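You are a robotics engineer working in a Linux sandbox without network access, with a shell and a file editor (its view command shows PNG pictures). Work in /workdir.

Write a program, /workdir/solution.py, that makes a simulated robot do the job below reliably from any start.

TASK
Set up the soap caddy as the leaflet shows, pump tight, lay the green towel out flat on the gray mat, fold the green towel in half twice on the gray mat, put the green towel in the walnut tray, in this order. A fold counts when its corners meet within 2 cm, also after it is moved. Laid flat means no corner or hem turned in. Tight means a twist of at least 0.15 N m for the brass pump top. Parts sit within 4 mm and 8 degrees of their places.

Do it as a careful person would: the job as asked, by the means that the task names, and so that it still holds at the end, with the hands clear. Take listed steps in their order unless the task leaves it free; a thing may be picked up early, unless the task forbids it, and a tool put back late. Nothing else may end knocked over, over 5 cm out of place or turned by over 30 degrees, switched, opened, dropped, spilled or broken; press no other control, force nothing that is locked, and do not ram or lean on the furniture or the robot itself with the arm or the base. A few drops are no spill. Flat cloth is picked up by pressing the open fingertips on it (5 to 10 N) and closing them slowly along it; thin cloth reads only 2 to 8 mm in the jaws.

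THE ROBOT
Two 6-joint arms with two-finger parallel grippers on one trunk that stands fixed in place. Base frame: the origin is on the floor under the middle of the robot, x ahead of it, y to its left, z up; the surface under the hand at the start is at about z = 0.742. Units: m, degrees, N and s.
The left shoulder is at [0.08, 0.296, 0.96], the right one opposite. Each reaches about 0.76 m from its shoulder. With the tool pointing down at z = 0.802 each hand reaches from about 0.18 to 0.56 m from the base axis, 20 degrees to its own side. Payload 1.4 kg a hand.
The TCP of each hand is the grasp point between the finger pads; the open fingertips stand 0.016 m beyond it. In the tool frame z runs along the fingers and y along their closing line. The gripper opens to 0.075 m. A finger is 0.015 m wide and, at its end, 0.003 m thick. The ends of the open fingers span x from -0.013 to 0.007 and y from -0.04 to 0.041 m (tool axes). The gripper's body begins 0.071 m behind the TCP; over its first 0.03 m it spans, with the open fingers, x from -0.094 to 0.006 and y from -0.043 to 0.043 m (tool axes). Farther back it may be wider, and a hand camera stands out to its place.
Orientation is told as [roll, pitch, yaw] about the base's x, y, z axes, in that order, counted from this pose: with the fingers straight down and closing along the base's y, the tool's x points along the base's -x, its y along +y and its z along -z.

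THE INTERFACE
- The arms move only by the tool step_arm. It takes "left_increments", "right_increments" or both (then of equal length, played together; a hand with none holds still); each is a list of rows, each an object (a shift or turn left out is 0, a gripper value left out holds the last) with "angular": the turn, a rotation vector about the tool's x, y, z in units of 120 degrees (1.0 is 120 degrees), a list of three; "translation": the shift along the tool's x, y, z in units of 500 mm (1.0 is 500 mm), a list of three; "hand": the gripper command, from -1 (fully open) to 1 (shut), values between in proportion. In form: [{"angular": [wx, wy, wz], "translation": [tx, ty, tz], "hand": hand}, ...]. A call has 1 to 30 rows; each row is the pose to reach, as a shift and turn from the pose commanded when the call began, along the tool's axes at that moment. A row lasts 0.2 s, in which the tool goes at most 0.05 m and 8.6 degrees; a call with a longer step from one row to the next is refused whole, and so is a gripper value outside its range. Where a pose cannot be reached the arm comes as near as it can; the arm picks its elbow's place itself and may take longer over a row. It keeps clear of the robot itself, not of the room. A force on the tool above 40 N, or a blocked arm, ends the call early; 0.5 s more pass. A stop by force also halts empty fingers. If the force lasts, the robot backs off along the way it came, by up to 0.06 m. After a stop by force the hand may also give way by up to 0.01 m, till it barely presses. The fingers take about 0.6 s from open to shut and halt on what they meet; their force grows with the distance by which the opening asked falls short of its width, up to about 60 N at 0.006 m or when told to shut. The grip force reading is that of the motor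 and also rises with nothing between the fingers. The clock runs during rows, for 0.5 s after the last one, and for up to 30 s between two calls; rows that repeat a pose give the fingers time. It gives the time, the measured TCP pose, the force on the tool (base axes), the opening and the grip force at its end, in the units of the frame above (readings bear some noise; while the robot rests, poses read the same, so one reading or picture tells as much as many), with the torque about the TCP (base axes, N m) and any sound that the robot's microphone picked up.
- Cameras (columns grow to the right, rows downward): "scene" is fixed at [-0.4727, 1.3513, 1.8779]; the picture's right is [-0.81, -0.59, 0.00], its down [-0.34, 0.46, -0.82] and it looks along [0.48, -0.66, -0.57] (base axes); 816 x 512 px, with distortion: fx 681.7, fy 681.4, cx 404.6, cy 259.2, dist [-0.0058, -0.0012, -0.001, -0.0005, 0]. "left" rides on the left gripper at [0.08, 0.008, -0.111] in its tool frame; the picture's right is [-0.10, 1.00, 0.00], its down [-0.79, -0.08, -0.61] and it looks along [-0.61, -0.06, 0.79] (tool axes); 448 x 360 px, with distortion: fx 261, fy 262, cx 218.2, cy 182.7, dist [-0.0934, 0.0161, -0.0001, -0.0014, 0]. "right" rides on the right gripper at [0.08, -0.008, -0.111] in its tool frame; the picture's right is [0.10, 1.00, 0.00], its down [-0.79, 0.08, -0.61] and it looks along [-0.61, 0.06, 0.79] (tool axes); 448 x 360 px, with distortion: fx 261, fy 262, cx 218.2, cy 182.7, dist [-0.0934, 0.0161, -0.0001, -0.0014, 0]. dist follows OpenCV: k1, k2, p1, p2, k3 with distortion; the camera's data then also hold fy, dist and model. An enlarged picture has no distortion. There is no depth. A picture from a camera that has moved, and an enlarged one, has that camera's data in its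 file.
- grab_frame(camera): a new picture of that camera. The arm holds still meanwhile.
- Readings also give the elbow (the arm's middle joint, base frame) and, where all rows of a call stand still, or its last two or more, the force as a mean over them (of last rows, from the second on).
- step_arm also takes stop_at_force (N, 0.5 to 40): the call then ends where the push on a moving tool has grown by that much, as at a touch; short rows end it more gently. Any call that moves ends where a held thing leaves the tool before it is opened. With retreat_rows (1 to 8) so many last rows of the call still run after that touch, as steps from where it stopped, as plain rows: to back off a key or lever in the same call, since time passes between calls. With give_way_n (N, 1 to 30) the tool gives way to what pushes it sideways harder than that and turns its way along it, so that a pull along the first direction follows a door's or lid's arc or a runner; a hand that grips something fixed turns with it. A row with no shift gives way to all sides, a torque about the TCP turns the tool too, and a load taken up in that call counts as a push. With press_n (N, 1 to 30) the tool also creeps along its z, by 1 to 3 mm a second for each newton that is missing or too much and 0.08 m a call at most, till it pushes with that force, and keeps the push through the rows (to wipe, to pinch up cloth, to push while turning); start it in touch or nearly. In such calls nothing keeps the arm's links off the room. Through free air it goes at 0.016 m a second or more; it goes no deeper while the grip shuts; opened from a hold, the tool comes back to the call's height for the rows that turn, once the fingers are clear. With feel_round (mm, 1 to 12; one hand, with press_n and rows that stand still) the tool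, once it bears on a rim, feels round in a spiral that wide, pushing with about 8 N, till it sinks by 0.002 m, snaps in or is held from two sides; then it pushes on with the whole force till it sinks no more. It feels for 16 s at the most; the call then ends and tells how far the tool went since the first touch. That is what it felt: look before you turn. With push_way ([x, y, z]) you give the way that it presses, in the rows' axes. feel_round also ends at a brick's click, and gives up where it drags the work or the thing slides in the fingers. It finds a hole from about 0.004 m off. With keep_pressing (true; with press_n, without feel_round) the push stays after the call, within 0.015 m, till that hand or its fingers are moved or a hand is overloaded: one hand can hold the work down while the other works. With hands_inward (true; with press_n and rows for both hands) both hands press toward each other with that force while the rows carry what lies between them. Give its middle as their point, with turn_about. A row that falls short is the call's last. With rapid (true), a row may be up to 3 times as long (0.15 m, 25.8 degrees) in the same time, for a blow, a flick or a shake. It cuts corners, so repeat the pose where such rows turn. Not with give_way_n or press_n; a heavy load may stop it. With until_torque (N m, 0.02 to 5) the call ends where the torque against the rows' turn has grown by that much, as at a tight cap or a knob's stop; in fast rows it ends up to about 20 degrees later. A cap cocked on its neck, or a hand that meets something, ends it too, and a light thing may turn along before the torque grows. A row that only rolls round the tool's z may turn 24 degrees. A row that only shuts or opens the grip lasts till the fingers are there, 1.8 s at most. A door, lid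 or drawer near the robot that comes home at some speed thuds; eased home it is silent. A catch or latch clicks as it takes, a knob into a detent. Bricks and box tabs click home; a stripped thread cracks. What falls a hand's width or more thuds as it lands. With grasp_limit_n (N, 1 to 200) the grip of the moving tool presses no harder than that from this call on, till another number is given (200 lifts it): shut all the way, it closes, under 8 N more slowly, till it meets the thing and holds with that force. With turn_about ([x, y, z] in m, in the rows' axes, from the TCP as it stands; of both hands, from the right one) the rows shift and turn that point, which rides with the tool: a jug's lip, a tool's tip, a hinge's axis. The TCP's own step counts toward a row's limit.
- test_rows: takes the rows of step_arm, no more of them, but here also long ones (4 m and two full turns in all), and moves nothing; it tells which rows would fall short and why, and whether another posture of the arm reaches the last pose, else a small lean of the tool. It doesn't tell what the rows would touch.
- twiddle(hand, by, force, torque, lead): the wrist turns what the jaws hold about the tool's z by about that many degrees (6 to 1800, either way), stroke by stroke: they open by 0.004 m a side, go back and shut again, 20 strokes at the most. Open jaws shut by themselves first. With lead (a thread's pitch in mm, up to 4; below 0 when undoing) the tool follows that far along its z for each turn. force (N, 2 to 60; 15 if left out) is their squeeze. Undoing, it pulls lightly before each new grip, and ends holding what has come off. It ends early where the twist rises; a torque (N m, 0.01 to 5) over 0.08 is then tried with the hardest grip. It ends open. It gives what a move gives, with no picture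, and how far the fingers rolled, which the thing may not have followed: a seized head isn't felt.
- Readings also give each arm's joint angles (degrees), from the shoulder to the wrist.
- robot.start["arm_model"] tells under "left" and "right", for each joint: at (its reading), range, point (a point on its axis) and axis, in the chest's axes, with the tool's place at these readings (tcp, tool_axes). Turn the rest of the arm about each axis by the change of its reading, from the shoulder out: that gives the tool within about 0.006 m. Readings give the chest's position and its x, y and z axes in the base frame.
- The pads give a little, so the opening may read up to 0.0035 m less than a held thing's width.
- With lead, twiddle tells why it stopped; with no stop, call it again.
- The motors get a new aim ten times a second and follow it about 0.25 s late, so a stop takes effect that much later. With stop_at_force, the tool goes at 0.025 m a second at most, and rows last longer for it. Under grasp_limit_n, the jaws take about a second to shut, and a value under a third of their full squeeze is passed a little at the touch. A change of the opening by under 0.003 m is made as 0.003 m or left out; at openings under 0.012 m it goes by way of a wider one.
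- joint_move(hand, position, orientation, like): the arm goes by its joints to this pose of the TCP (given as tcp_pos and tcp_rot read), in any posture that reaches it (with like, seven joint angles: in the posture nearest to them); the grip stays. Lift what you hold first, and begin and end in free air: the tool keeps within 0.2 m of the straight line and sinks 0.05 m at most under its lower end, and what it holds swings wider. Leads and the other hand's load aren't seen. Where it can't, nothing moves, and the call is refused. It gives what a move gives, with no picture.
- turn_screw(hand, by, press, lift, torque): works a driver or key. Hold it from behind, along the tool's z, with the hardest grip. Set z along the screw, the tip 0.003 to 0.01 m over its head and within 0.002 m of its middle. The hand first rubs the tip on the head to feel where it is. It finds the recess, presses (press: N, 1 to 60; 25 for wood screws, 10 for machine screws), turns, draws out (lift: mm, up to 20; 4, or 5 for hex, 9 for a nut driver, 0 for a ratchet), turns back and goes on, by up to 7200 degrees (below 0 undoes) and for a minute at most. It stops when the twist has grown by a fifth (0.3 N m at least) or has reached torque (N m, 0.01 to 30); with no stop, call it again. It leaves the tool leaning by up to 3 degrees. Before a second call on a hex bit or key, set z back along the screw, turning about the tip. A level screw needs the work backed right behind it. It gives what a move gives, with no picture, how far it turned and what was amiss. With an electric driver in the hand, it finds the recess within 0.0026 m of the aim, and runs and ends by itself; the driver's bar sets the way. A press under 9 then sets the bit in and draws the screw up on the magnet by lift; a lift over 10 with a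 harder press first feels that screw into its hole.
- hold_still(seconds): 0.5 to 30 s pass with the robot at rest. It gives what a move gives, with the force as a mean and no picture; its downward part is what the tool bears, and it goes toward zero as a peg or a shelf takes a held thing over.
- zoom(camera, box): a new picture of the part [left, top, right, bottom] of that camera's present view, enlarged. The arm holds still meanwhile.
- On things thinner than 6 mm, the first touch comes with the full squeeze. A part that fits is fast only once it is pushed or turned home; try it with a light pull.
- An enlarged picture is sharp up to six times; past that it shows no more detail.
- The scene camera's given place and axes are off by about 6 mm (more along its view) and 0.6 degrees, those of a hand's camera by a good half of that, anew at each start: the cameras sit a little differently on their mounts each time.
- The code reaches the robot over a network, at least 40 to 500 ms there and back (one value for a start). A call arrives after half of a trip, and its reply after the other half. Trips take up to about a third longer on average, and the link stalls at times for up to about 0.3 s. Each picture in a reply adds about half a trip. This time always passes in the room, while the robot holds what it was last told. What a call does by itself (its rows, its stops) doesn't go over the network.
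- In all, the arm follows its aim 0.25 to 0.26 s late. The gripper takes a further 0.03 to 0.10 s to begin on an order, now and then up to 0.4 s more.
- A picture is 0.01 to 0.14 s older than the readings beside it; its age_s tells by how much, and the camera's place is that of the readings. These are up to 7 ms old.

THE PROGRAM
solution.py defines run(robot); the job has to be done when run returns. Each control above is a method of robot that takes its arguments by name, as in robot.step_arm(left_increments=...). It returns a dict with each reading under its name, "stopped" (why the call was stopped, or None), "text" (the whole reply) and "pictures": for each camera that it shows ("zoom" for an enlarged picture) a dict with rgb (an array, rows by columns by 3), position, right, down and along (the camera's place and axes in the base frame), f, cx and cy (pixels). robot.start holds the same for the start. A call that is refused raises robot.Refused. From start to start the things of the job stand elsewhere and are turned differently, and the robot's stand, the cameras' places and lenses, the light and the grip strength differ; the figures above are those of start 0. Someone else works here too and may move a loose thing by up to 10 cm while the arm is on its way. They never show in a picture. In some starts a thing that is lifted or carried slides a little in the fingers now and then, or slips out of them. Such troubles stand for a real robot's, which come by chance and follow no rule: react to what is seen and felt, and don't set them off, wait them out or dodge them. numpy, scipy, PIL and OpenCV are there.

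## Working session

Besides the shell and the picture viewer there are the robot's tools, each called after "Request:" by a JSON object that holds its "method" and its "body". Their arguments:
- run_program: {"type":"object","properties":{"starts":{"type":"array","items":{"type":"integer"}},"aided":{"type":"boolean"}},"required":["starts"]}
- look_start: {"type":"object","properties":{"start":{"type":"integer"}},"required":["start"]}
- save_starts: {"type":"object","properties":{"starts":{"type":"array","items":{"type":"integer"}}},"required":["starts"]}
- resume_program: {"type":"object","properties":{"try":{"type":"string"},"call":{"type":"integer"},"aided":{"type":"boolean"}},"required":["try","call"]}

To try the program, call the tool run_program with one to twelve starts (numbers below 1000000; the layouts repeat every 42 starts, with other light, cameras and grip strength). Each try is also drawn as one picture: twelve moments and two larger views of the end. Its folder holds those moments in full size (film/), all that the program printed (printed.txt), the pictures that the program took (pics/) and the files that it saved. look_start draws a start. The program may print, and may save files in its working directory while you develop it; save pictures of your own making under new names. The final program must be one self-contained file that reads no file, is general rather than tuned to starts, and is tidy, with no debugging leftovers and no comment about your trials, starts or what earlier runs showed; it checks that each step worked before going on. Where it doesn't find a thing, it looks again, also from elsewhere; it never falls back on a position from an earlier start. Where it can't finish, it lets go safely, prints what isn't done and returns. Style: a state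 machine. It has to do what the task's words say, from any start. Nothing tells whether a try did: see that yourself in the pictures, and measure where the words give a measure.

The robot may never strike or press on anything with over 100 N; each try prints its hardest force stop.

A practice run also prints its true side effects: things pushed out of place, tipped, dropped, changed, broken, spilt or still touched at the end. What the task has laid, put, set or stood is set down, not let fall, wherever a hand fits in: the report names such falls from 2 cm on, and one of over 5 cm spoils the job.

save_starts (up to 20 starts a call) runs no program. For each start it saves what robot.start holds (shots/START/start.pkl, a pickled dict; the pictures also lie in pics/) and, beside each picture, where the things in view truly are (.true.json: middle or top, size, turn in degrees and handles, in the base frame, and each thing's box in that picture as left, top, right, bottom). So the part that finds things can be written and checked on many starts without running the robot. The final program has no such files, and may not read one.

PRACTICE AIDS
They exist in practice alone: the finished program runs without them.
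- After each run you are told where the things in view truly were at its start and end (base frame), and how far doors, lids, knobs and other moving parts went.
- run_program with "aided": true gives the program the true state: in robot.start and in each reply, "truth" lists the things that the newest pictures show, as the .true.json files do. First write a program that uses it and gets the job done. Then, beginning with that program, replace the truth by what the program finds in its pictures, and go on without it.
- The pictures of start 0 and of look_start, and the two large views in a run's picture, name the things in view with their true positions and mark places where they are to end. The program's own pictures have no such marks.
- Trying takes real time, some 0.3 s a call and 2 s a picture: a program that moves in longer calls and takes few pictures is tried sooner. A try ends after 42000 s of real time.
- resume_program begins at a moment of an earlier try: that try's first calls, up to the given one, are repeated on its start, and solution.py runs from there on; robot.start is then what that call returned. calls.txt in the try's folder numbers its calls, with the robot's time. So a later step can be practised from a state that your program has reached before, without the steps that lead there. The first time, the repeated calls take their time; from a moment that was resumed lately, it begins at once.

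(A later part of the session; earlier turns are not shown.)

```bash
cd /workdir/dev; cat src/70_cloth.py
```

```text
# ---------------------------------------------------------------- seeing and holding cloth

TOWEL_SIZES = np.array([(0.355, 0.255), (0.355, 0.128), (0.18, 0.13)])
NEAT = ((0.958, 0.015, 40), (0.95, 0.012, 40), (0.92, 0.012, 130))
TIP = np.array([0.0, 0.0, FINGERTIP])
AHEAD, LEFT = np.eye(3)[:2]
EMPTY = 0.0008
HOVER = 0.06


def on_mat(place, height=0.0):
    return np.append(place[:2], MAT_TOP + height)


def hand_yaw(arm):
    return bearing(arm.pose()[:3, 1]) - np.pi / 2


def fingertips(arm):
    return apply(arm.pose(), TIP)


def corner_pinch(corner, yaw=None):
    """The spot, yaws and opening for a pinch at a corner; unless a yaw is given, the jaws close across it."""
    tip, inward = corner
    return on_mat(tip + 0.018 * inward), bearing(inward) + np.array([0, np.pi]) if yaw is None else [yaw], 0.05


class Patch:
    """The towel as these views show it from above: its outline, and where that runs out of sight.

    The smallest rectangle around it has its length along a direction that points to the left.
    """
    CELL = 0.002

    def __init__(self, views, around, solids, layers=1, reach=0.4):
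        self.views, self.solids = views, solids
        green, hidden = True, False
        for height in (0.002 * layers, 0.005 * layers):
            self.chart = Chart(around[:2] - reach, around[:2] + reach, MAT_TOP + height, self.CELL)
            total, count = self.chart.votes(views, GREEN, solids)
            green, hidden = green & (total > 0.5 * count), hidden | (count == 0)
        green = cv2.morphologyEx(cv2.morphologyEx(np.uint8(green), cv2.MORPH_OPEN, disc(1)), cv2.MORPH_CLOSE, disc(3))
        rings = cv2.findContours(green, cv2.RETR_EXTERNAL, cv2.CHAIN_APPROX_NONE)[0]
        ring = max(rings, key=cv2.contourArea, default=np.zeros((3, 1, 2), np.int32))
        self.area = cv2.contourArea(ring) * self.CELL ** 2
        self.outline = self.chart.place(ring[:, 0])
        self.mask = cv2.drawContours(np.zeros_like(green), [ring], 0, 1, -1)
        self.inside = self.chart.points[self.mask > 0]
        self.middle = self.inside.mean(0)
        self.unsure = self.outline[cv2.dilate(np.uint8(hidden), disc(3))[ring[:, 0, 1], ring[:, 0, 0]] > 0]
        box = self.chart.place(cv2.boxPoints(cv2.minAreaRect(ring)))
        sides = sorted(np.diff(box[:3], axis=0), key=norm, reverse=True)
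        self.size = norm(np.array(sides))
        self.along = heading(bearing(sides[0]) % np.pi)
        self.across = np.cross(self.along, UP)

    def corner(self, way, near=None, within=0.04):
        """The outline's farthest point that way (near a place, if given), and the direction from it into the cloth."""
        reach = self.outline @ unit(way)
        if near is not None:
            reach -= 10 * np.maximum(norm((self.outline - near)[:, :2]) - within, 0)
        tip = self.outline[reach > reach.max() - 0.0015]
        tip = tip[norm(tip - self.outline[reach.argmax()]) < 0.015].mean(0)
        inside = self.inside - tip
        return tip, unit(inside[norm(inside) < 0.04].sum(0))

    def sharp_corners(self):
        before, after = (unit(np.roll(self.outline, k, 0) - self.outline) for k in (14, -14))
        sharpness = norm(before + after) * np.sign(np.cross(before, after)[:, 2])
        found = []
        while sharpness.max() > 1:
            best = sharpness.argmax()
            found.append(self.corner(-before[best] - after[best], self.outline[best], 0.01))
            sharpness[norm(self.outline - self.outline[best]) < 0.035] = 0
        return found

    def square_corner(self, end, side):
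        """Where a rectangular towel has its corner: at the left or right end (1, -1), far or near (1, -1)."""
        return self.corner(end * self.along + side * self.across)[0]

    def end(self, end):
        """The middle of a rectangular towel's left or right end."""
        return (self.square_corner(end, 1) + self.square_corner(end, -1)) / 2

    def misfit(self, folds):
        """How far the outline and its corners are off the rectangle of a towel with so many folds."""
        half, axes = TOWEL_SIZES[folds] / 2, np.array([self.along, self.across])
        signs = np.array(list(itertools.product((-1, 1), repeat=2)))
        corners = np.array([self.square_corner(*sign) for sign in signs])
        short = (half - (corners - self.middle) @ axes.T * signs).sum(-1) / np.sqrt(2)
        beyond = (np.abs((self.outline - self.middle) @ axes.T) - half).max(-1)
        return max(short.max(), np.abs(beyond).max())

    def share(self, folds=0):
        """Its area as a share of that of a towel with so many folds."""
        return self.area / TOWEL_SIZES[folds].prod()

    def creases(self):
        """How many cells well within the outline show an edge or a ridge of cloth."""
        counts = []
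        for view in self.views:
            light = blur(np.log(sample(view.rgb[..., 1], view.project(self.chart.points)) + 4), 1.0)
            within = cv2.erode(self.mask * view.shows(self.chart.points, self.solids), disc(8)) > 0
            counts.append((np.hypot(*np.gradient(light))[within] > 0.045).sum())
        return max(counts)

    def is_neat(self, folds):
        """Whether it is a towel that lies flat or evenly folded, with no corner or hem turned in."""
        share, misfit, creases = NEAT[folds]
        return self.share(folds) > share and self.misfit(folds) < misfit and self.creases() < creases

    def overhang(self, pose, size):
        """How far the outline passes beyond a rectangle."""
        return (np.abs(apply(inverse(pose), self.outline)[:, :2]) - np.array(size[:2]) / 2).max()

    def hem(self, start, end):
        """From 0 to 1: how plainly an edge of cloth runs all the way from one place to another."""
        across = np.cross(UP, unit(end - start)) * np.linspace(-0.008, 0.008, 17)[:, None]
        strip = np.linspace(start, end, 100)[:, None] + across
        total, count = np.zeros((2, len(strip)))
        for view in self.views:
            light = np.log(sample(view.rgb, view.project(strip)) + 4)
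            contrast = norm(np.diff(cv2.GaussianBlur(light, (0, 0), 0.7, sigmaY=3), axis=1)).max(1) / 0.025
            contrast += np.ptp(sample(view.likeness(GREEN), view.project(strip)), axis=1) > 0.8
            seen = view.shows(strip, self.solids).all(1)
            total, count = total + seen * np.minimum(contrast, 1), count + seen
        return (total / np.maximum(count, 1)).sum() / max((count > 0).sum(), 1)

    def edge(self, side):
        """The left and right corners on the far (1) or near (-1) side of a towel that lies about flat."""
        return [self.corner(end * LEFT + side * AHEAD) for end in (1, -1)]

    def upper_edge(self):
        """The left and right corners of the upper flap's long edge, for a towel folded along its diagonal."""
        edges = []
        for end in (1, -1):
            wedge, inward = self.corner(end * LEFT), -end * LEFT
            starts = [wedge[0] + 0.06 * inward + rise * AHEAD for rise in np.arange(0.025, 0.066, 0.01)]
            ends = [wedge[0] + 0.18 * inward + rise * AHEAD for rise in np.arange(0.09, 0.151, 0.01)]
            plain = max(self.hem(*pair) for pair in itertools.product(starts, ends))
            edges.append(([wedge, self.corner(AHEAD + 0.7 * inward)][::end], plain))
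        print(' flaps', [round(e[1], 2) for e in edges])  # DEV
        return ranked(edges)[0][0]


class Hands:
    """Pinches cloth, and leads it along paths of the fingertips with one hand or both.

    The steadier they are, the less the hands tilt or swerve to ease their reach.
    """

    def __init__(self, body, steadiness=1):
        self.body, self.steadiness = body, steadiness

    def patch(self, views, around, layers=1, reach=0.4):
        tray = self.body.things['tray']
        return Patch(views, around, self.body.solids(tray) + ROBOT_BODY, layers, reach)

    def strain(self, arm, poses, opening, shun_other=True):
        """The cost of each of these hand poses in reach and room."""
        joints = arm.solve(poses)
        cost = shortfall(np.minimum(leeway(joints), joints[..., 2] - 43 * DEG), -DEG, 12 * DEG)
        obstacles = self.body.obstacles(arm)[:None if shun_other else -1]
        some = np.isfinite(cost)
        room = arm.room(joints[some], obstacles, finger_points(opening)[::2] - [0, 0, 0.012])
        cost[some] += shortfall(room, 0.0, 0.012)
        return cost

    def go_to_best(self, arm, poses, costs):
        if not np.isfinite(costs.min()):
            raise Setback(f'the {arm.side} hand lacks the reach or the room')
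        self.body.travel(arm, poses[costs.argmin()])

    def approaches(self, arm, spot, yaws, opening, lean=0.0):
        """Hand poses for a pinch at a spot, turned about to one of the yaws, and their costs."""
        yaw, swerve, tilt = grid(yaws, np.arange(-60, 61, 5) * DEG, np.arange(-30, 51, 5) * DEG)
        poses = hand_pose(spot + opening / 2 * abs(np.sin(lean)) * UP, yaw + swerve, tilt, lean) @ shift(-TIP)
        costs = self.strain(arm, poses, opening) + self.strain(arm, raised(poses, HOVER), opening)
        costs += self.steadiness * (3 * tilt ** 2 + 6 * swerve ** 2)
        return poses, costs + 0.3 * wrap(yaw - arm.outward(spot)) ** 2

    def poise(self, arm, spot, yaws, opening, lean=0.0):
        """Brings the open hand over a spot; gives the pose to pinch in."""
        poses, costs = self.approaches(arm, spot, yaws, opening, lean)
        p = poses[costs.argmin()]; print('poise', arm.side, spot * 1e3, round(costs.min(), 1), np.array([wrap(bearing(p[:3, 1]) - np.pi / 2 - yaws[0], np.pi), np.arcsin(p[2, 0])]) / DEG)  # DEV
        arm.opening = opening
        self.go_to_best(arm, raised(poses, HOVER), costs)
        return poses[costs.argmin()]

    def drift(self, arm, mark, outward, layers=1):
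        """How far a mark on the outline lies from where it was taken to be, as the poised hand's camera shows it."""
        patch = self.patch([self.body.picture(arm)], mark, layers, 0.05)
        offset = on_mat(patch.corner(outward, mark, 0.015)[0]) - on_mat(mark)
        print(' drift', arm.side, offset * 1e3)  # DEV
        if norm(offset) > 0.025:
            raise Setback('the towel has moved')
        return offset

    def poise_at_corner(self, arm, corner, yaw=None):
        pose = self.poise(arm, *corner_pinch(corner, yaw))
        return shift(self.drift(arm, corner[0], -corner[1])) @ pose

    def pinch(self, poses, squeeze=20):
        """Comes down to these poses (by arm), presses the fingertips on the cloth and closes them along it."""
        body = self.body
        for height in (0.015, 0.0):
            body.follow({arm: [raised(pose, height)] for arm, pose in poses.items()}, pace=0.01)
        rows = {f'{arm.side}_increments': [as_row(np.eye(4), arm.opening * min(1, k / 8)) for k in range(11, -2, -1)]
                for arm in poses}
        if not body.send(**rows, press_n=5, grasp_limit_n=squeeze):
            body.set_jaws(poses, 0.0, squeeze, wait=3)
        for arm in poses:
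            arm.opening = 0.0
            print(' pinched', arm.side, arm.width, between(poses[arm], arm.pose())[0] * 1e3)  # DEV
        if min(arm.width for arm in poses) < EMPTY:
            raise Setback('the jaws missed the towel')

    def course(self, arm, points, yaws, partner):
        """Hand poses along a path of the fingertips: steady, upright and near the yaws, as reach and room allow.

        Where the other hand has a path too, each arm keeps to its side of the middle between the two.
        """
        swerve, tilt = grid(np.arange(-60, 61, 15) * DEG, np.arange(-30, 81, 10) * DEG)
        poses = hand_pose(points[:, None], yaws[:, None] + swerve, tilt) @ shift(-TIP)
        costs = self.strain(arm, poses, 0.005, partner is None) + self.steadiness * (tilt ** 2 + swerve ** 2)
        if partner is not None:
            centres, radii = arm.balls(arm.solve(poses))
            room = arm.way * (centres - (points + partner)[:, None, None] / 2)[..., 1] - radii
            costs += np.clip(1 - room.min(-1) / 0.015, 0, 4) ** 2
        before, total, trail = arm.pose()[None], np.zeros(1), []
        for row, cost in zip(poses, costs):
            steps = total + 8 * cdist(row[:, :3, :3].reshape(-1, 9), before[:, :3, :3].reshape(-1, 9)) ** 2
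            before, total = row, steps.min(1) + cost
            trail.append(steps.argmin(1))
        if not np.isfinite(total.min()):
            raise Setback(f'the {arm.side} hand cannot lead the towel there')
        chosen = [total.argmin()]
        for previous in trail[:0:-1]:
            chosen.append(previous[chosen[-1]])
        print(' course', arm.side, np.array([swerve[chosen[0]], tilt[chosen[0]]]) / DEG, end='')  # DEV
        return poses[np.arange(len(points)), chosen[::-1]]

    def lead(self, ways, yaws=None, pace=0.025):
        """Moves the fingertips through points (equally many, by arm), the hands turning toward the yaws."""
        corners = {arm: np.vstack([fingertips(arm), way]) for arm, way in ways.items()}
        lengths = np.max([norm(np.diff(points, axis=0)) for points in corners.values()], 0)
        moments = np.hstack([np.linspace(k, k + 1, int(length / 0.03) + 2)[1:] for k, length in enumerate(lengths)])
        paths, courses = {arm: resample(points, range(len(points)), moments) for arm, points in corners.items()}, {}
        for arm, path in paths.items():
            turns = hand_yaw(arm) + np.linspace(0, wrap(yaws[arm] - hand_yaw(arm)) if yaws else 0, len(moments))
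            courses[arm] = self.course(arm, path, turns, paths.get(self.body.other(arm)))
        for poses in zip(*courses.values()) if len(ways) == 2 else ():
            one, other = (arm.obstacle(arm.solve(pose)) for arm, pose in zip(courses, poses))
            if gap(one.centres, one.radii, [other]) < 0.005:
                raise Setback('the hands would meet')
        self.carry(courses, pace)
        for arm in ways if len(ways) == 2 else ():
            self.note_pull(arm, courses[arm][-1])

    def carry(self, courses, pace):
        if not self.body.follow(courses, pace=pace) or min(arm.width for arm in courses) < EMPTY:
            raise Setback('the towel slipped or caught on something')

    def note_pull(self, arm, goal):
        """Taut cloth holds a hand back from its goal; the next move must not add that to the command again."""
        away = unit(fingertips(arm) - fingertips(self.body.other(arm)))
        behind = max(between(arm.pose(), goal)[0] @ away, 0.0)
        arm.wind = arm.wind + arm.solve(shift(behind * away) @ arm.pose()) - arm.solve(arm.pose())

    def let_go(self, arms, opening=0.045):
        self.body.set_jaws(arms, opening, wait=3)
        for arm in arms:
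            self.body.rise(arm)

    def stand_by(self, arm):
        """Swings the arm out of the other's way, as far as there is room."""
        swings = np.arange(-10, 26, 5)
        poses = np.array([self.body.posture(arm, swing, 0.26, 0.99, 10) for swing in swings])
        self.go_to_best(arm, poses, self.strain(arm, poses, OPEN) - 0.01 * swings)

    def lookout(self, arm, upward=0.0):
        """A view of the mat from high over the hand's half of it."""
        mat = self.body.things['mat'].pose[:3, 3]
        height, tilt = grid(np.arange(0.28, 0.43, 0.01), np.arange(0, 31, 5) * DEG)
        eyes = mat + np.stack([-0.16 - height * np.tan(tilt + 3 * DEG), 0.15 * arm.way + 0 * tilt, height], -1)
        poses = hand_pose(eyes, 0, tilt + upward) @ shift(-arm.rig.mount()[:3, 3])
        arm.opening = 0.015
        self.go_to_best(arm, poses, self.strain(arm, poses, 0.02) + tilt - 8 * height)
        return self.body.picture(arm)
```

```bash
cd /workdir/dev; cat src/80_towel.py; cat rec.py; cat ed.py; cat t_parts.py
```

```text
# ---------------------------------------------------------------- spreading, folding and stowing the towel

HANDY_REACH = 0.42
NEAREST_HEM = 0.232
FIRM = 200


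class Laundry:
    """The steps with the towel. Paths are given as (ahead, left, up) from the middle of the working place."""

    def __init__(self, body, scout):
        self.body, self.scout, self.hands = body, scout, Hands(body)
        self.mat, self.tray = body.things['mat'], body.things['tray']
        self.both = (body.left, body.right)

    def centre(self):
        """Where the flat towel's middle is to lie: on the mat, as handy for the arms as that allows."""
        middle = on_mat(self.mat.pose[:3, 3])
        return middle + np.clip((HANDY_REACH * AHEAD - middle) * [0.35, 0.1, 0], -0.015, 0.022)

    def lies_well(self, patch):
        """Whether the towel is on the mat, and not too near the robot for upright hands."""
        return patch.overhang(self.mat.pose, MAT_SIZE) < 0.014 and patch.outline[:, 0].min() > NEAREST_HEM

    def span(self):
        return norm(fingertips(self.body.left) - fingertips(self.body.right))

    def look(self, layers=1):
        """The towel on the mat, as both cameras show it."""
        crossing_first = sorted(self.both, key=lambda arm: arm.way * (fingertips(arm) - self.centre())[1])
        views = [self.hands.lookout(arm) for arm in crossing_first]
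        patch = self.hands.patch(views, self.centre(), layers)
        if len(patch.unsure):
            views += [self.hands.lookout(arm, 20 * DEG) for arm in self.both]
            patch = self.hands.patch(views, self.centre(), layers)
        return patch

    def look_at(self, arm, place, layers):
        views = []
        for distance in (0.32, 0.3):
            self.body.aim(arm, on_mat(place, 0.02), distance, views, 25 * DEG)
            views.append(self.body.picture(arm))
        return self.hands.patch(views, place, layers)

    def locate(self, layers):
        """The towel wherever it lies: on the mat, else as the hand on its side of the table sees it."""
        patch = self.look(layers)
        if patch.area > 0.006 and abs(patch.middle[1] - self.centre()[1]) < 0.19:
            return patch
        for arm in self.both[::-1]:
            self.hands.stand_by(self.body.other(arm))
            patch = self.hands.patch(self.scout.sweep(arm), self.centre() + [0.1, 0.3 * arm.way, 0], 4)
            if patch.area > 0.006:
                return self.look_at(arm, patch.middle, 4)
        raise Setback('the towel was not found')

    def lead_both(self, path, span, toe=None, pace=0.025):
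        """Leads the hands abreast along a path of (ahead, up), turning them outward to the toe (degrees)."""
        points = self.centre() + np.insert(path, 1, 0, axis=1)
        yaws = None if toe is None else {arm: arm.way * toe * DEG for arm in self.both}
        self.hands.lead({arm: points + span / 2 * arm.way * LEFT for arm in self.both}, yaws, pace)

    def stretch(self, ahead, height, most, toe):
        """Brings the hands abreast and draws them apart until the cloth between them is taut."""
        self.lead_both([(ahead, height)], self.span(), toe)
        while self.span() < most - 0.02:
            before = self.span()
            self.lead_both([(ahead, height)], min(before + 0.045, most))
            print(' span', round(self.span() * 1e3), end='')  # DEV
            if self.span() < before + 0.015:
                break

    def put_down(self):
        """Lowers what the hands hold of the towel, away from the caddy and the table's edge."""
        places = {arm: fingertips(arm) - self.centre() for arm in self.both if not arm.opening and arm.width > EMPTY}
        for arm in [arm for arm, place in places.items() if place[2] < 0.04]:
            self.hands.let_go([arm])
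            self.hands.stand_by(arm)
            del places[arm]
        for arm, place in places.items():
            if place[2] > 0.2 and len(places) == 1:
                place[:2] = -0.04, 0.13 * arm.way
        if places:
            self.hands.lead({arm: [self.centre() + np.clip(place, [-0.1, -1, 0], [0.12, 0.19, 0.03])]
                             for arm, place in places.items()})
            self.hands.let_go(places)

    def take_heap(self, patch):
        """Pinches the towel as it lies, by a tip that is easy to get at, else by its nearest edge. Gives the arm."""
        hands, random, aside = self.hands, self.body.random, patch.middle[1] - self.centre()[1]
        arm = self.body.left if (patch.middle[1] if abs(aside) < 0.15 else aside) > 0 else self.body.right
        hands.stand_by(self.body.other(arm))
        tips = patch.sharp_corners() + [patch.corner(-heading(arm.outward(patch.middle) + random.normal() / 2))]
        costs = [hands.approaches(arm, *corner_pinch(tip))[1].min() + 0.4 * rank + 1.2 * random.random()
                 for rank, tip in enumerate(tips)]
        costs[-1] += 1
        print('tips', np.array(costs))  # DEV
        hands.pinch({arm: hands.poise_at_corner(arm, tips[np.argmin(costs)])})
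        return arm

    def trail(self, arm):
        """Lets the towel hang from one hand, then lays it out toward that hand's side, its lowest corner trailing."""
        hands, side, here = self.hands, arm.way * LEFT, on_mat(fingertips(arm))
        middle = self.centre() + [-0.04, 0.01 if arm.way > 0 else -0.06, 0]
        inward = unit(middle - here)
        lift = [here + 0.04 * inward + 0.2 * UP, here + 0.12 * inward + 0.34 * UP, middle - 0.18 * side + 0.4 * UP]
        hands.lead({arm: lift}, {arm: -50 * arm.way * DEG})
        arc = [middle + out * side + up * UP for out, up in ((-0.12, 0.36), (0.04, 0.24), (0.18, 0.1))]
        hands.lead({arm: arc}, {arm: -70 * arm.way * DEG})

    def take_tail(self, arm):
        """Pinches the tip that trails on this hand's side while the other hand holds the towel."""
        for last in (False, True):
            tail = self.hands.patch([self.hands.lookout(arm)], self.centre()).corner(arm.way * LEFT)
            if norm(tail[0] - fingertips(self.body.other(arm))) < 0.19:
                raise Setback('the towel hangs in a lump')
            try:
                return self.hands.pinch({arm: self.hands.poise_at_corner(arm, tail)})
            except Setback:
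                if last:
                    raise
                self.hands.let_go([arm])

    def shake_out(self, patch):
        """Passes the towel from hand to hand until they hold opposite corners, and lays it down doubled."""
        arm = self.take_heap(patch)
        for passes_left in range(6, -1, -1):
            self.trail(arm)
            self.take_tail(self.body.other(arm))
            note(self, 'trail %s %.3f' % (arm.side, self.span()))  # DEV
            self.stretch(-0.03, 0.1, 0.43, -35)
            note(self, 'stretched %.3f' % self.span())  # DEV
            if self.span() > 0.39 or not passes_left:
                break
            self.lead_both([(-0.03, 0.035)], self.span() - 0.01)
            self.hands.let_go([arm])
            self.hands.stand_by(arm)
            arm = self.body.other(arm)
        span = self.span() - 0.006
        self.lead_both([(0, 0.24), (0.14, 0.24)], span, -50)
        note(self, 'diagonal %.3f' % self.span(), 1)  # DEV
        arc = [(0.13, 0.215), (0.07, 0.19), (0, 0.15), (-0.07, 0.08), (-0.11, 0.02), (-0.115, 0.006)]
        self.lead_both(arc, span, -70)
        self.hands.let_go(self.both)

    def lay_out(self, edge, way):
        """Lifts the towel by the corners of a long edge and lays it down in a shallow arc, ahead (1) or back (-1)."""
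        hands, normal = self.hands, np.cross(edge[0][0] - edge[1][0], UP)
        hands.pinch({arm: hands.poise_at_corner(arm, corner, bearing(normal) + arm.way * way * 35 * DEG)
                     for arm, corner in zip(self.both, edge)})
        note(self, 'edge %d' % way)  # DEV
        hands.lead({arm: [fingertips(arm) + 0.08 * UP] for arm in self.both})
        self.stretch(0, 0.25, 0.34, 20 * way)
        span = self.span() - 0.003
        self.lead_both([(-0.14 * way, 0.25)], span)
        note(self, 'hang %.3f' % self.span(), 1)  # DEV
        arc = np.array([(-0.135, 0.22), (-0.07, 0.19), (0, 0.135), (0.06, 0.07), (0.1, 0.02), (0.115, 0.003)])
        self.lead_both(arc * [way, 1], span, 35 * way)
        hands.let_go(self.both)

    def folder(self):
        """The arm that reaches farther across the mat."""
        return self.body.left if self.centre()[1] > 0.03 else self.body.right

    def far_corners(self, patch, expected):
        """The far corners of the lower layer, by arm, as the cameras of the folding hands show them."""
        return {arm: self.hands.patch([self.body.picture(arm)], place, 1, 0.07)
                .corner(arm.way * patch.along + patch.across, place)[0] for arm, place in expected.items()}

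    def fold_lengthwise(self, patch):
        """Lays the near edge on the far one with both hands; a far towel is drawn closer on the way.

        The hands stop short by the hem that they hold, which unrolls as they open and go on. The upper
        layer goes a little aside, as the inside of the second fold will push it out again.
        """
        hands, ahead, poses = Hands(self.body, 25), patch.across, {}
        for arm in self.both:
            tip, outward = patch.square_corner(arm.way, -1), arm.way * patch.along
            pose = hands.poise(arm, on_mat(tip + 0.012 * ahead - 0.02 * outward), [bearing(-outward)], 0.04)
            poses[arm] = shift(hands.drift(arm, tip, outward - ahead)) @ pose
        hands.pinch(poses, FIRM)
        note(self, 'pinched')  # DEV

        def lead(origins, path):
            hands.lead({arm: [on_mat(origins[arm] + forth * ahead, up) for forth, up in path] for arm in self.both},
                       pace=0.013)

        draw = np.clip(patch.middle[0] + 0.05 - HANDY_REACH, 0, 0.11)
        lead({arm: fingertips(arm) for arm in self.both}, [(-draw, 0.03), (0.033 - draw, 0.055), (0.113 - draw, 0.09)])
        corners = self.far_corners(patch, {arm: patch.square_corner(arm.way, 1) - (draw + 0.01) * ahead
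                                           for arm in self.both})
        goals = {arm: corners[arm] - 0.035 * ahead - (0.017 * arm.way + 0.009 * self.folder().way) * patch.along
                 for arm in self.both}
        note(self, 'apex', 1)  # DEV
        lead(goals, [(-0.035, 0.065), (-0.015, 0.045), (0, 0.03)])
        lead(goals, [(0, 0.02)])
        note(self, 'over')  # DEV
        self.body.set_jaws(self.both, 0.03, wait=3)
        self.body.follow({arm: raised(shift(0.025 * ahead) @ arm.pose(), np.array([0.002, 0.03, 0.06]))
                          for arm in self.both}, pace=0.012)
        for arm, corner in corners.items():
            outline = hands.patch([self.body.picture(arm)], corner, 2, 0.05).outline
            print(' beyond', round(((outline - corner) @ ahead).max() * 1e3), end='')  # DEV
            if ((outline - corner) @ ahead).max() > 0.022:
                raise Setback('the corners do not meet')

    def pinch_end(self, arm, patch, end, bite, opening, layers, lean=0.0):
        """Pinches the middle of the folded towel's left or right end, the outer finger coming down beside it."""
        outward, mark = end * patch.along, patch.end(end)
        pose = self.hands.poise(arm, on_mat(mark - bite * outward), [bearing(patch.across)], opening, end * lean)
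        self.hands.pinch({arm: shift(self.hands.drift(arm, mark, outward, layers) @ outward * outward) @ pose}, FIRM)

    def fold_across(self, patch):
        """Lays one end on the other with one hand, drawing the towel within reach; the other hand's camera watches."""
        hands, arm = self.hands, self.folder()
        watcher, onward = self.body.other(arm), -arm.way * patch.along
        self.pinch_end(arm, patch, arm.way, 0.012, 0.055, 2)
        note(self, 'pinched')  # DEV
        draw = np.clip(abs(patch.end(watcher.way)[1] - ARM_BASE[arm.side][1]) - 0.39, 0, 0.09)
        path = [(0.01 - draw / 3, 0.04), (0.02 - draw, 0.06), (0.12 - draw, 0.11)]
        hands.lead({arm: [on_mat(patch.end(arm.way) + forth * onward, up) for forth, up in path]}, pace=0.015)
        seen = hands.patch([self.body.picture(watcher)], patch.end(watcher.way) - draw * onward, 2, 0.11)
        goal = np.mean([seen.corner(onward + side * patch.across,
                                    patch.square_corner(watcher.way, side) - draw * onward)[0] for side in (-1, 1)], 0)
        print(' end', draw, (goal - patch.end(watcher.way)) * 1e3)  # DEV
        hands.stand_by(watcher)
        for path in ([(0.175, 0.135), (0.09, 0.09), (0.04, 0.045)], [(0.038, 0.032)]):
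            hands.lead({arm: [on_mat(goal - back * onward, up) for back, up in path]}, pace=0.015)
        note(self, 'over', 1)  # DEV
        hands.let_go([arm], 0.04)

    def look_in_tray(self):
        """Finds the tray anew, and gives what shows of the towel in and around it."""
        arm = self.body.right
        if self.tray.pose is None:
            self.scout.search(arm, self.tray, [])
        patch = self.look_at(arm, self.tray.centre(), 4)
        if not self.scout.confirm(patch.views[-1:], self.tray):
            self.scout.search(arm, self.tray, patch.views)
        return patch

    def stow(self, patch):
        """Draws the folded towel into the tray by its right end, which keeps its layers in line."""
        hands, arm = self.hands, self.body.right
        hands.stand_by(self.body.left)
        self.look_in_tray()
        self.pinch_end(arm, patch, -1, 0.025, OPEN, 4, 14 * DEG)
        note(self, 'pinched')  # DEV
        swing = wrap(bearing(self.tray.pose[:3, 1]) - bearing(patch.along), np.pi)
        move = shift(self.tray.pose[:3, 3] + 0.006 * (UP - AHEAD)) @ turn('z', swing) @ shift(-on_mat(patch.middle))
        path = [(0, 0), (0, 0.03), (-0.02, 0.06), (0.13, 0.06), (0.04, 0.05), (0.01, 0.025), (0.01, 0.004)]
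        stops = np.array([shift(back * patch.along + up * UP) @ arm.pose() for back, up in path])
        stops[3:] = move @ stops[3:]
        stops = [stop for k, stop in enumerate(stops) if k not in (3, 4) or stop[1, 3] < stops[2, 1, 3]]
        for part in (stops[:-1], stops[-2:]):
            hands.carry({arm: np.vstack([line(a, b, 0.004, 2 * DEG) for a, b in zip(part, part[1:])])}, 0.015)
        hands.let_go([arm], 0.06)



# ======================================================= development only
import pickle, time, traceback, sys, os
np.set_printoptions(precision=1, suppress=True, linewidth=200)
class Rec:
    """Logs every call; pictures are in pics/ by call number."""
    def __init__(s, robot, first=0):
        s.robot, s.start, s.n, s.truth, s.clock = robot, robot.start, first, {}, 0
        s.f = open('log.pkl', 'wb') if type(robot).__name__ != 'Replay' else None
        s.keep('start', {}, robot.start)
    def keep(s, name, kw, r):
        for t in r.get('truth') or []: s.truth[t['name']] = t
        s.clock = r.get('clock', s.clock)
        if s.f:
            q = dict(r); q['pictures'] = {k: {a: b for a, b in p.items() if a != 'rgb'} for k, p in (r.get('pictures') or {}).items()}
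            pickle.dump((s.n, name, kw, q), s.f); s.f.flush()
    def __getattr__(s, name):
        if name.startswith('__'): raise AttributeError(name)
        if name == 'Refused': return s.robot.Refused
        def call(**kw):
            s.n += 1
            r = getattr(s.robot, name)(**kw)
            s.keep(name, kw, r)
            if name != 'zoom':
                x = [l for l in r['text'].split('\n') if not l.startswith(('left_', 'right_', 'chest', 'clock')) and ' joints allow' not in l]
                if x: print(f'   [{s.n}]', ' | '.join(x)[:230])
            return r
        return call
def true_of(rec, name):
    return next((t for n, t in rec.truth.items() if n.endswith({'pump': 'top'}.get(name, name))), None)
def show_things(body, names=None):
    for t in body.things.values():
        g = true_of(body.robot, t.name)
        if names and t.name not in names: continue
        if t.pose is None: print(t.name, None, end='; ')
        elif g: print(t.name, (t.centre() - g.get('centre', g.get('top'))) * 1e3, round(wrap(bearing(t.pose[:3, 0]) / DEG - g['yaw'], 90), 1), end='; ')
    print()
_picture = Body.picture
def _logged_picture(s, arm, *a, **k):
    v = _picture(s, arm, *a, **k); v.n = s.robot.n
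    if not s.robot.f: s.robot.robot.views[v.n] = v
    return v
Body.picture = _logged_picture
def plain(o):
    if type(o).__name__ in ('Solid',): return ('Solid', o.pose, o.half * 2, o.is_round)
    return o
def checkpoint(body, label, **extra):
    d = dict(things={n: t.pose for n, t in body.things.items()}, wood=body.wood, unseen={k: plain(v) for k, v in body.unseen.items()}, extra=extra, n=body.robot.n,
             arms={a.side: dict(play=a.play, wind=a.wind, slack=a.slack, opening=a.opening, joints=a.joints, width=a.width, grasp=a.grasp, held=a.held and a.held.name, values=a.rig.values, mount=a.rig.stated_mount) for a in (body.left, body.right)})
    if body.robot.f: pickle.dump(d, open(f'cp_{body.robot.n}.pkl', 'wb'))
    print(f'== {label} call {body.robot.n} t={body.robot.clock:.0f} cpu={time.process_time():.0f}')
def restore(body, d):
    for n, p in d['things'].items(): body.things[n].pose = p
    body.wood = d['wood']; body.unseen = {k: Solid(*v[1:]) for k, v in d['unseen'].items()}
    for a in (body.left, body.right):
        e = d['arms'][a.side]
        for k in ('play', 'wind', 'slack', 'opening', 'joints', 'width', 'grasp'): setattr(a, k, e[k])
        a.held = e['held'] and body.things[e['held']]; a.rig.values = e['values']; a.rig.stated_mount = e['mount']
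    return d['extra']
class Tee:
    def __init__(s): s.f, s.out, s.buf = open('out.txt', 'w'), sys.stdout, ''
    def write(s, t):
        s.f.write(t); s.f.flush(); s.buf += t
        *lines, s.buf = s.buf.split('\n')
        for l in lines:
            for key in ('EXC', 'Not done', 'All done'):
                if key in l: s.out.write(l[l.index(key):][:(400 if key in ('EXC', '!!') else 90)] + '\n'); break
    def flush(s): pass
def run(robot):
    rec = Rec(robot); sys.stdout = tee = Tee()
    try: main(rec)
    except Exception as e:
        tb = traceback.extract_tb(e.__traceback__)
        print('EXC', repr(e)[:300], [(f.name, f.lineno) for f in tb[2:]])
    print(); sys.stdout = tee.out
def resumed(rec, path, n=None):
    d = pickle.load(open('/workdir/runs/' + path, 'rb')); rec.n = n or d['n']
    now = rec.start
    rec.start = pickle.load(open('/workdir/shots/0/start.pkl', 'rb'))
    b = Body(rec); b.extra = restore(b, d)
    if n:
        for a in (b.left, b.right): a.note(now)
    return b
_fitrun = Fit.run
def _logged_fit(s, *a):
    _fitrun(s, *a)
    if len(s.views) <= 2 and s.things and os.getcwd().startswith('/workdir/runs'):
        with open('fits.pkl', 'ab') as f:
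            for v in s.views:
                P = [v.outline(t, t.pose)[0] for t in s.things]
                pickle.dump((getattr(v, 'n', 0), [v.project(p[v.shows(p, others(s.scenery, t))]) for p, t in zip(P, s.things)], v.tool, v.camera, v.opening, {t.name: t.pose for t in s.scenery}), f)
Fit.run = _logged_fit
def ed(f,*pairs):
    p='/workdir/dev/src/'+f if not f.startswith('/') else f; s=open(p).read()
    for a,b in zip(pairs[::2],pairs[1::2]):
        assert s.count(a)==1,(s.count(a),a)
        s=s.replace(a,b)
    open(p,'w').write(s)
def cut(f,a,b,new):
    """replace from the start of a up to (not including) b"""
    p='/workdir/dev/src/'+f; s=open(p).read(); assert s.count(a)==1,(s.count(a),a)
    i=s.index(a); j=s.index(b,i+len(a)) if b else len(s)
    open(p,'w').write(s[:i]+new+s[j:])
def main(rec):
    b=Body(rec); s=Scout(b); f=Fitter(b,s)
    s.survey(); show_things(b,['caddy']); checkpoint(b,'survey')
    for n in ('bottle','pump','tighten','candle','dish','soap'):
        f.tighten() if n=='tighten' else f.place(n)
        checkpoint(b,n)
    b.park(b.left); checkpoint(b,'parked')
```

```bash
cd /workdir/runs; for d in 052_* 053_*; do echo -n "$d: "; grep -h " filled" $d/out.txt | sed 's/.* filled//' | tr -s ' ' | sed 's/True/T/;s/False/F/;s/\[ /[/g' | awk '{printf "%s |", $0}' | cut -c1-330; echo; done
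```

```text
052_start1:  T [-0. 0.3 0. ] [-0. -0. -0.4] | T [-0.8 -0.4 0.3] [0.7 -0.2 0. ] | T [-0.4 -0.9 -0.9] [0.9 0.6 0. ] | T [-0.1 0.2 -0. ] [-0. 0. 0.] | T [-0.1 0.4 -0.6] [0.2 0. 0.4] | T [-1. -0.8 0.2] [0. 0. 0.4] |

052_start15:  T [0.6 -0.3 1.6] [-0.2 -0.2 0. ] | F [-0.9 1.3 1.4] [-7.5 -3.4 0. ] | T [-0.2 -0.7 0. ] [0.8 0. 0. ] | T [-0.5 -0.3 -1.3] [0.1 0.1 0. ] | T [-0.1 0. 0.1] [-0. 0. 0.] | T [-0.2 -0.1 -0. ] [0. 0. 0.1] | T [-1. -0.5 0.2] [-0. 0. 0.1] |

052_start18:  T [0.3 -0.5 0.1] [-0. 0. 0.1] | T [0.1 1.2 0. ] [0.3 0.8 0. ] | T [-0.3 0.3 -0.8] [0.2 0.4 0. ] | T [0.4 0.4 0. ] [-0. 0. 0.] | T [0.7 0. 0. ] [-0. 0. 0.1] | T [-0.4 0.7 0.1] [0. 0. -0.1] |

052_start19:  T [0.1 0.3 0.1] [-0. 0. 0.3] | T [0.1 -0.4 0. ] [0.6 -0.5 0. ] | T [-0. -0.6 -0.9] [-0.3 -0.5 0. ] | T [0.5 0.2 0. ] [0. 0. 0.] | T [-0.2 -0.6 -0. ] [-0. -0. -0.1] | T [-1.7 -0.8 0.2] [0. 0. 0.2] |

052_start2:  T [0.8 0.1 0.1] [0. -0. -0.2] | T [-1. 0.7 0.2] [-1.1 0.9 0. ] |

052_start3:  T [0.6 0.2 0.1] [-0. -0. 0.] | T [-0.2 -0.2 0. ] [-0.5 0.3 0. ] | T [-0.3 -0.2 -1.3] [0.2 -0.8 0. ] | T [-0.5 0.2 -0. ] [0. -0. 0.] | T [-0.5 0.6 -0.4] [-0.2 1.3 -0.3] | T [-1.3 0.5 0.1] [0. -0. -0.4] |

052_start30:  T [0.3 -0. 0.1] [0. -0. 0.6] | T [-0.8 0.5 0. ] [0. 0.4 0. ] | T [0.7 0.3 -1.3] [0.4 0. 0. ] | T [0. 0.2 -0.9] [-1.3 -0.3 0. ] | T [-0. 0.6 -0. ] [0. 0. 0.1] | T [0.6 0.9 0.2] [-0. -0. 0.5] |

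052_start37:  T [-0.3 0.3 0.1] [-0. 0. -0.2] | T [-0. -1. 0.] [0.2 -0.6 0. ] | T [0.5 -0.2 -1.4] [0.3 -0.5 0. ] | T [-0.8 0.1 -0. ] [-0. 0. 0.] | T [-0.2 0.9 0. ] [-0. -0. -0.1] | T [0.1 -3. 0.1] [-0. 0. -0.2] |

052_start4:  T [0.6 -0.7 0.1] [-0. -0. -0.2] | T [-0.2 0.4 0. ] [0.2 -0.8 0. ] | T [-0.5 0.6 -1.6] [-0.8 -0.1 0. ] | T [-0.1 -0.2 -0. ] [-0. 0. 0.] | T [-0.2 -0.5 -0. ] [-0. 0. 0.] | T [-0.5 -0.9 0.2] [0. 0. 0.2] |

052_start5:  T [-0.8 -0.2 1.2] [0. 0.2 0.2] | T [-0.3 -0.5 0. ] [1. -0.3 0. ] | T [0.5 -0. -1.7] [1. -0.1 0. ] | T [-1.1 0.4 -0. ] [0. -0. 0.] | T [0.2 0.1 -0.1] [-0. 0. -0.3] | T [0.9 1. 0.1] [0. 0. 0.] |

052_start6:  T [0.6 0.3 0.1] [0. -0. -0.2] | T [-0.1 -0.7 0.1] [1. -0.3 0. ] | T [-0.6 -0.4 -1. ] [0.8 -0.2 0. ] | T [-0. 0.6 -0. ] [-0. 0. 0.] | T [0. -0.3 -0. ] [0. 0. 0.1] | T [-0.8 0. 0.2] [0. 0. -0.2] |

052_start7:  T [-0.3 -0.4 0.1] [-0. 0. -0.6] | T [-0.5 -0.1 0. ] [0.8 0.8 0. ] | T [0.4 0.3 -0.5] [0.6 0.2 0. ] | T [-0.6 -0.1 -0.1] [-0. -0. 0.] | T [0.6 -0.3 -0.1] [0. -0. -0.1] | T [-0.2 -0.3 0.2] [0. 0. 0.3] |

053_start10:  T [-0.3 0.4 0.1] [-0. -0. 0.2] | T [0.1 -1.3 0. ] [0.8 -0.1 0. ] | T [0.5 -0.8 -1.4] [-0.2 -0.8 0. ] | T [-0.1 0.9 -0. ] [-0. 0. 0.] | T [-0.5 0.4 -0.8] [-0.3 1.8 0.3] | T [-0.1 -0.4 0.1] [0. -0. -0.4] |

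053_start11:  T [0.7 0.5 0. ] [0. -0. 0.1] | T [-0.5 -1.7 0. ] [1. -0.1 0. ] | T [-1. -0.8 -1.2] [0.7 0.3 0. ] | T [0.3 0.3 -0. ] [-0. 0. 0.] | T [0. 0. -0.1] [0. 0. 0.1] | T [0.7 -0.2 0.1] [0. 0. 0.1] |

053_start12:  T [-0.1 0. 0.1] [-0. -0. 0.9] | T [0.6 0.7 0. ] [-0.3 0.1 0. ] | T [0.3 0.1 -1. ] [0.5 -0.6 0. ] | T [-0.1 0.3 -0. ] [0. 0. 0.] | T [-0. -0.1 -0. ] [0. 0. 0.1] | T [1.1 0.5 0.2] [-0. 0. 0.4] |

053_start14:  T [-0.5 0.1 0.1] [-0. -0. -0.3] | T [0.1 -0.1 0. ] [0.8 0.3 0. ] | T [0.4 -0. -1.5] [0.7 0.9 0. ] | T [0.8 0.4 0. ] [-0. 0. 0.] | T [-0.2 -0.3 -0. ] [-0. 0. -0.3] | T [1. -0.3 0.2] [0. 0. 0.] |

053_start2:  F [3.6 0.7 0.1] [-0. 0. 0.6] |

053_start21:  T [0.5 0.1 0.1] [0. -0. -0.6] | T [-0.1 -1.2 0. ] [-0.2 -0.6 0. ] | T [0. -2.2 -1.2] [0.9 0.1 0. ] | F [-3.4 -1.5 0. ] [-0. 0. 0.] | F [-4.3 -1.3 0. ] [-0. 0. 0.] | F [-3.4 -0.9 0. ] [-0. 0. 0.] | F [-3.2 -1. 0. ] [-0. 0. 0.] | F [-3.6 -1. -0. ] [-0. 0. 0.] | F [-4.4 -0.9 0. ] [-0. 0. 0.] | T [-2.3 -0.4 0. ] [-0. 0. 0.] | T [-0

053_start22:  T [0.6 -0.7 0.1] [0. -0. -0.] | T [-0.6 0.7 0. ] [-0.2 0.3 0. ] | T [-1. 0.7 -0.7] [0.1 0.5 0. ] | T [-0.5 0.4 -0.1] [0. 0. 0.] | T [0.1 -0.3 -0.1] [0. 0. -0.2] | T [-0.6 -1. 0.2] [0. 0. 0.] |

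053_start25:  T [-0.2 -0.5 0.1] [-0. -0. -0.4] | T [-0.1 -0.3 0. ] [1.3 -0.4 0. ] | T [0.2 0.4 -1.2] [0.8 -0. 0. ] | T [0.9 0.3 0. ] [-0. 0. 0.] | T [-0.3 0.1 -0. ] [-0. 0. -0.2] | T [-0.8 0.5 0.1] [0. 0. -0.1] |

053_start32:  T [0.1 0.1 0.1] [0. -0. 0.2] | T [-0.4 -0. 0. ] [0.2 0.8 0. ] | T [-0.3 0.1 -0.9] [0.5 0.4 0. ] | T [0.1 0. 0. ] [-0. -0. 0.] | T [0.2 0.6 -0.5] [0. 0.1 0.3] | T [1.3 0.9 0.2] [-0. 0. -0.] |

053_start39:  T [-0.1 -0. 0.1] [-0. 0. -1.1] | T [-0.3 0.5 0. ] [0.4 0.6 0. ] | T [0.3 -0.1 -0.6] [0.4 -0.9 0. ] | T [-0.7 0.9 0.1] [-0. 0. 0.] | T [-0.3 -0. -0. ] [-0. -0. 0.1] | T [-0.3 -0.5 0.1] [0. 0. -0.7] |

053_start8:  T [-0.1 -0.2 0.1] [-0. -0. 0.3] | T [0. -0.1 0. ] [1.3 0.3 0. ] | T [0.3 -0.4 -1.2] [-0.9 -0.6 0. ] | T [-0.2 0.1 0. ] [-0. 0. 0.] | T [-0.1 -0.5 -0. ] [0. 0. -0.] | T [-0.3 -0.5 0. ] [-0. 0. 0.4] |

053_start9:  T [0. 0.2 0.1] [0. -0. 0.2] | T [-0.5 0.5 0. ] [-0.2 0.6 0. ] | T [1.1 -0.2 -0.7] [0.4 -1. 0. ] | T [-1.7 -0.1 0. ] [-0. -0. 0.] | T [-0.3 0.8 -0. ] [0. 0. -1.2] | T [-0.4 -0.4 0.1] [-0. 0. 0.4] |
```

```bash
cd /workdir/runs; head -40 053_start2/out.txt | cut -c1-260
```

```text
== find the things call 0 t=0 cpu=0
== seat the bottle call 35 t=56 cpu=42
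confirm bottle 0.22 0.38 [ 6.3  5.7 -9.3] [11.2  1.4  6.3  8.2]
plan bottle 0.1 0.1 True
confirm bottle 0.57 [ 3.8  5.7 -0.1  8.4]
confirm bottle 0.57 [ 1.  -0.2 -0.   0.6]
 grip 0.0498 H 0.49 [0.5 1.1 1.2] B 0.8 8 SLID 0.31 H 0.55 [-0.5  5.9 -5.6] B 0.8 7 H 0.54 [-0.  -0.3 -0.3] down [ 0.3  0.5 -1. ]
confirm bottle 0.62 0.66 [ 1.3  1.3 18.8] [ 3.6  0.7  0.1 10.8]
 filled False [3.6 0.7 0.1] [-0.   0.   0.6]
plan bottle 0.0 0.0 True
confirm bottle 0.71 [-1.5 -0.3  0.  -2. ]
confirm bottle 0.7 [ 1.3 -1.4  0.   3.2]
 grip 0.05 H 0.38 [ 0.1 -0.4  3.3] B 0.81 7 H 0.34 [ 0.1 -0.1  0.3] B 0.81 7 H 0.38 [0.1 0.1 0.5] down [1.9 0.4 9.1]
 B 0.79 5 H 0.32 [-0.6 -0.4 -3.5] down [-1.6  0.4  9.4]
 B 0.79 8 H 0.35 [-0.2 -0.4  2.8] down [-0.4  0.1  9.2]
 B 0.78 6 H 0.45 [-0.   0.1 14.8] down [ 0.4  0.7 10.6]
 B 0.78 9 H 0.46 [ 0.7  0.1 12.2] down [-2.3 -1.1  9.7]
 B 0.79 7 H 0.46 [0.1 0.1 4.7] down [-0.1  0.1 10.3]
 B 0.78 8 H 0.49 [ 0.5 -0.1  6.2] down [-2.   0.5 10.2]
 B 0.78 9 H 0.49 [0.2 0.1 5.4] down [-2.9 -1.5 10. ]
 B 0.79 8 H 0.49 [-0.1  0.  -0.9] down [-0.3 -0.1 10. ]
 B 0.78 5 H 0.48 [ 0.3 -0.2  2.7] down [-4.4  0.6 11.5]
 B 0.78 8 H 0.52 [ 0.1 -0.   2.4] down [-0.  -1.8 10. ]
 B 0.78 7 H 0.49 [ 0.4 -0.3  3.8] down [-1.9 -0.1 10.8]
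confirm bottle 0.13 0.18 [  2.7  14.5 361.1] [ 11.2   2.5   2.7 -28.7]
lost bottle
confirm bottle 0.26 0.65 [  7.9   1.7 469.4] [  6.8   1.1   7.9 -48.1]
Setback in "seat the bottle": no way to take the bottle
== set down call 262 t=378 cpu=66
== let go call 262 t=378 cpu=66
== seat the bottle call 263 t=382 cpu=66
confirm bottle 0.48 0.54 [ 2.8  2.6 32.2] [ 0.1  0.8  2.8 -2.4]
Setback in "seat the bottle": no way to take the bottle
== set down call 269 t=387 cpu=67
== let go call 269 t=387 cpu=67
== seat the bottle call 270 t=391 cpu=67
confirm bottle 0.49 0.52 [-0.5  8.2  5.1] [ 5.   0.7 -0.   7.2]
Setback in "seat the bottle": no way to take the bottle
== set down call 276 t=396 cpu=69
== let go call 276 t=396 cpu=69
```

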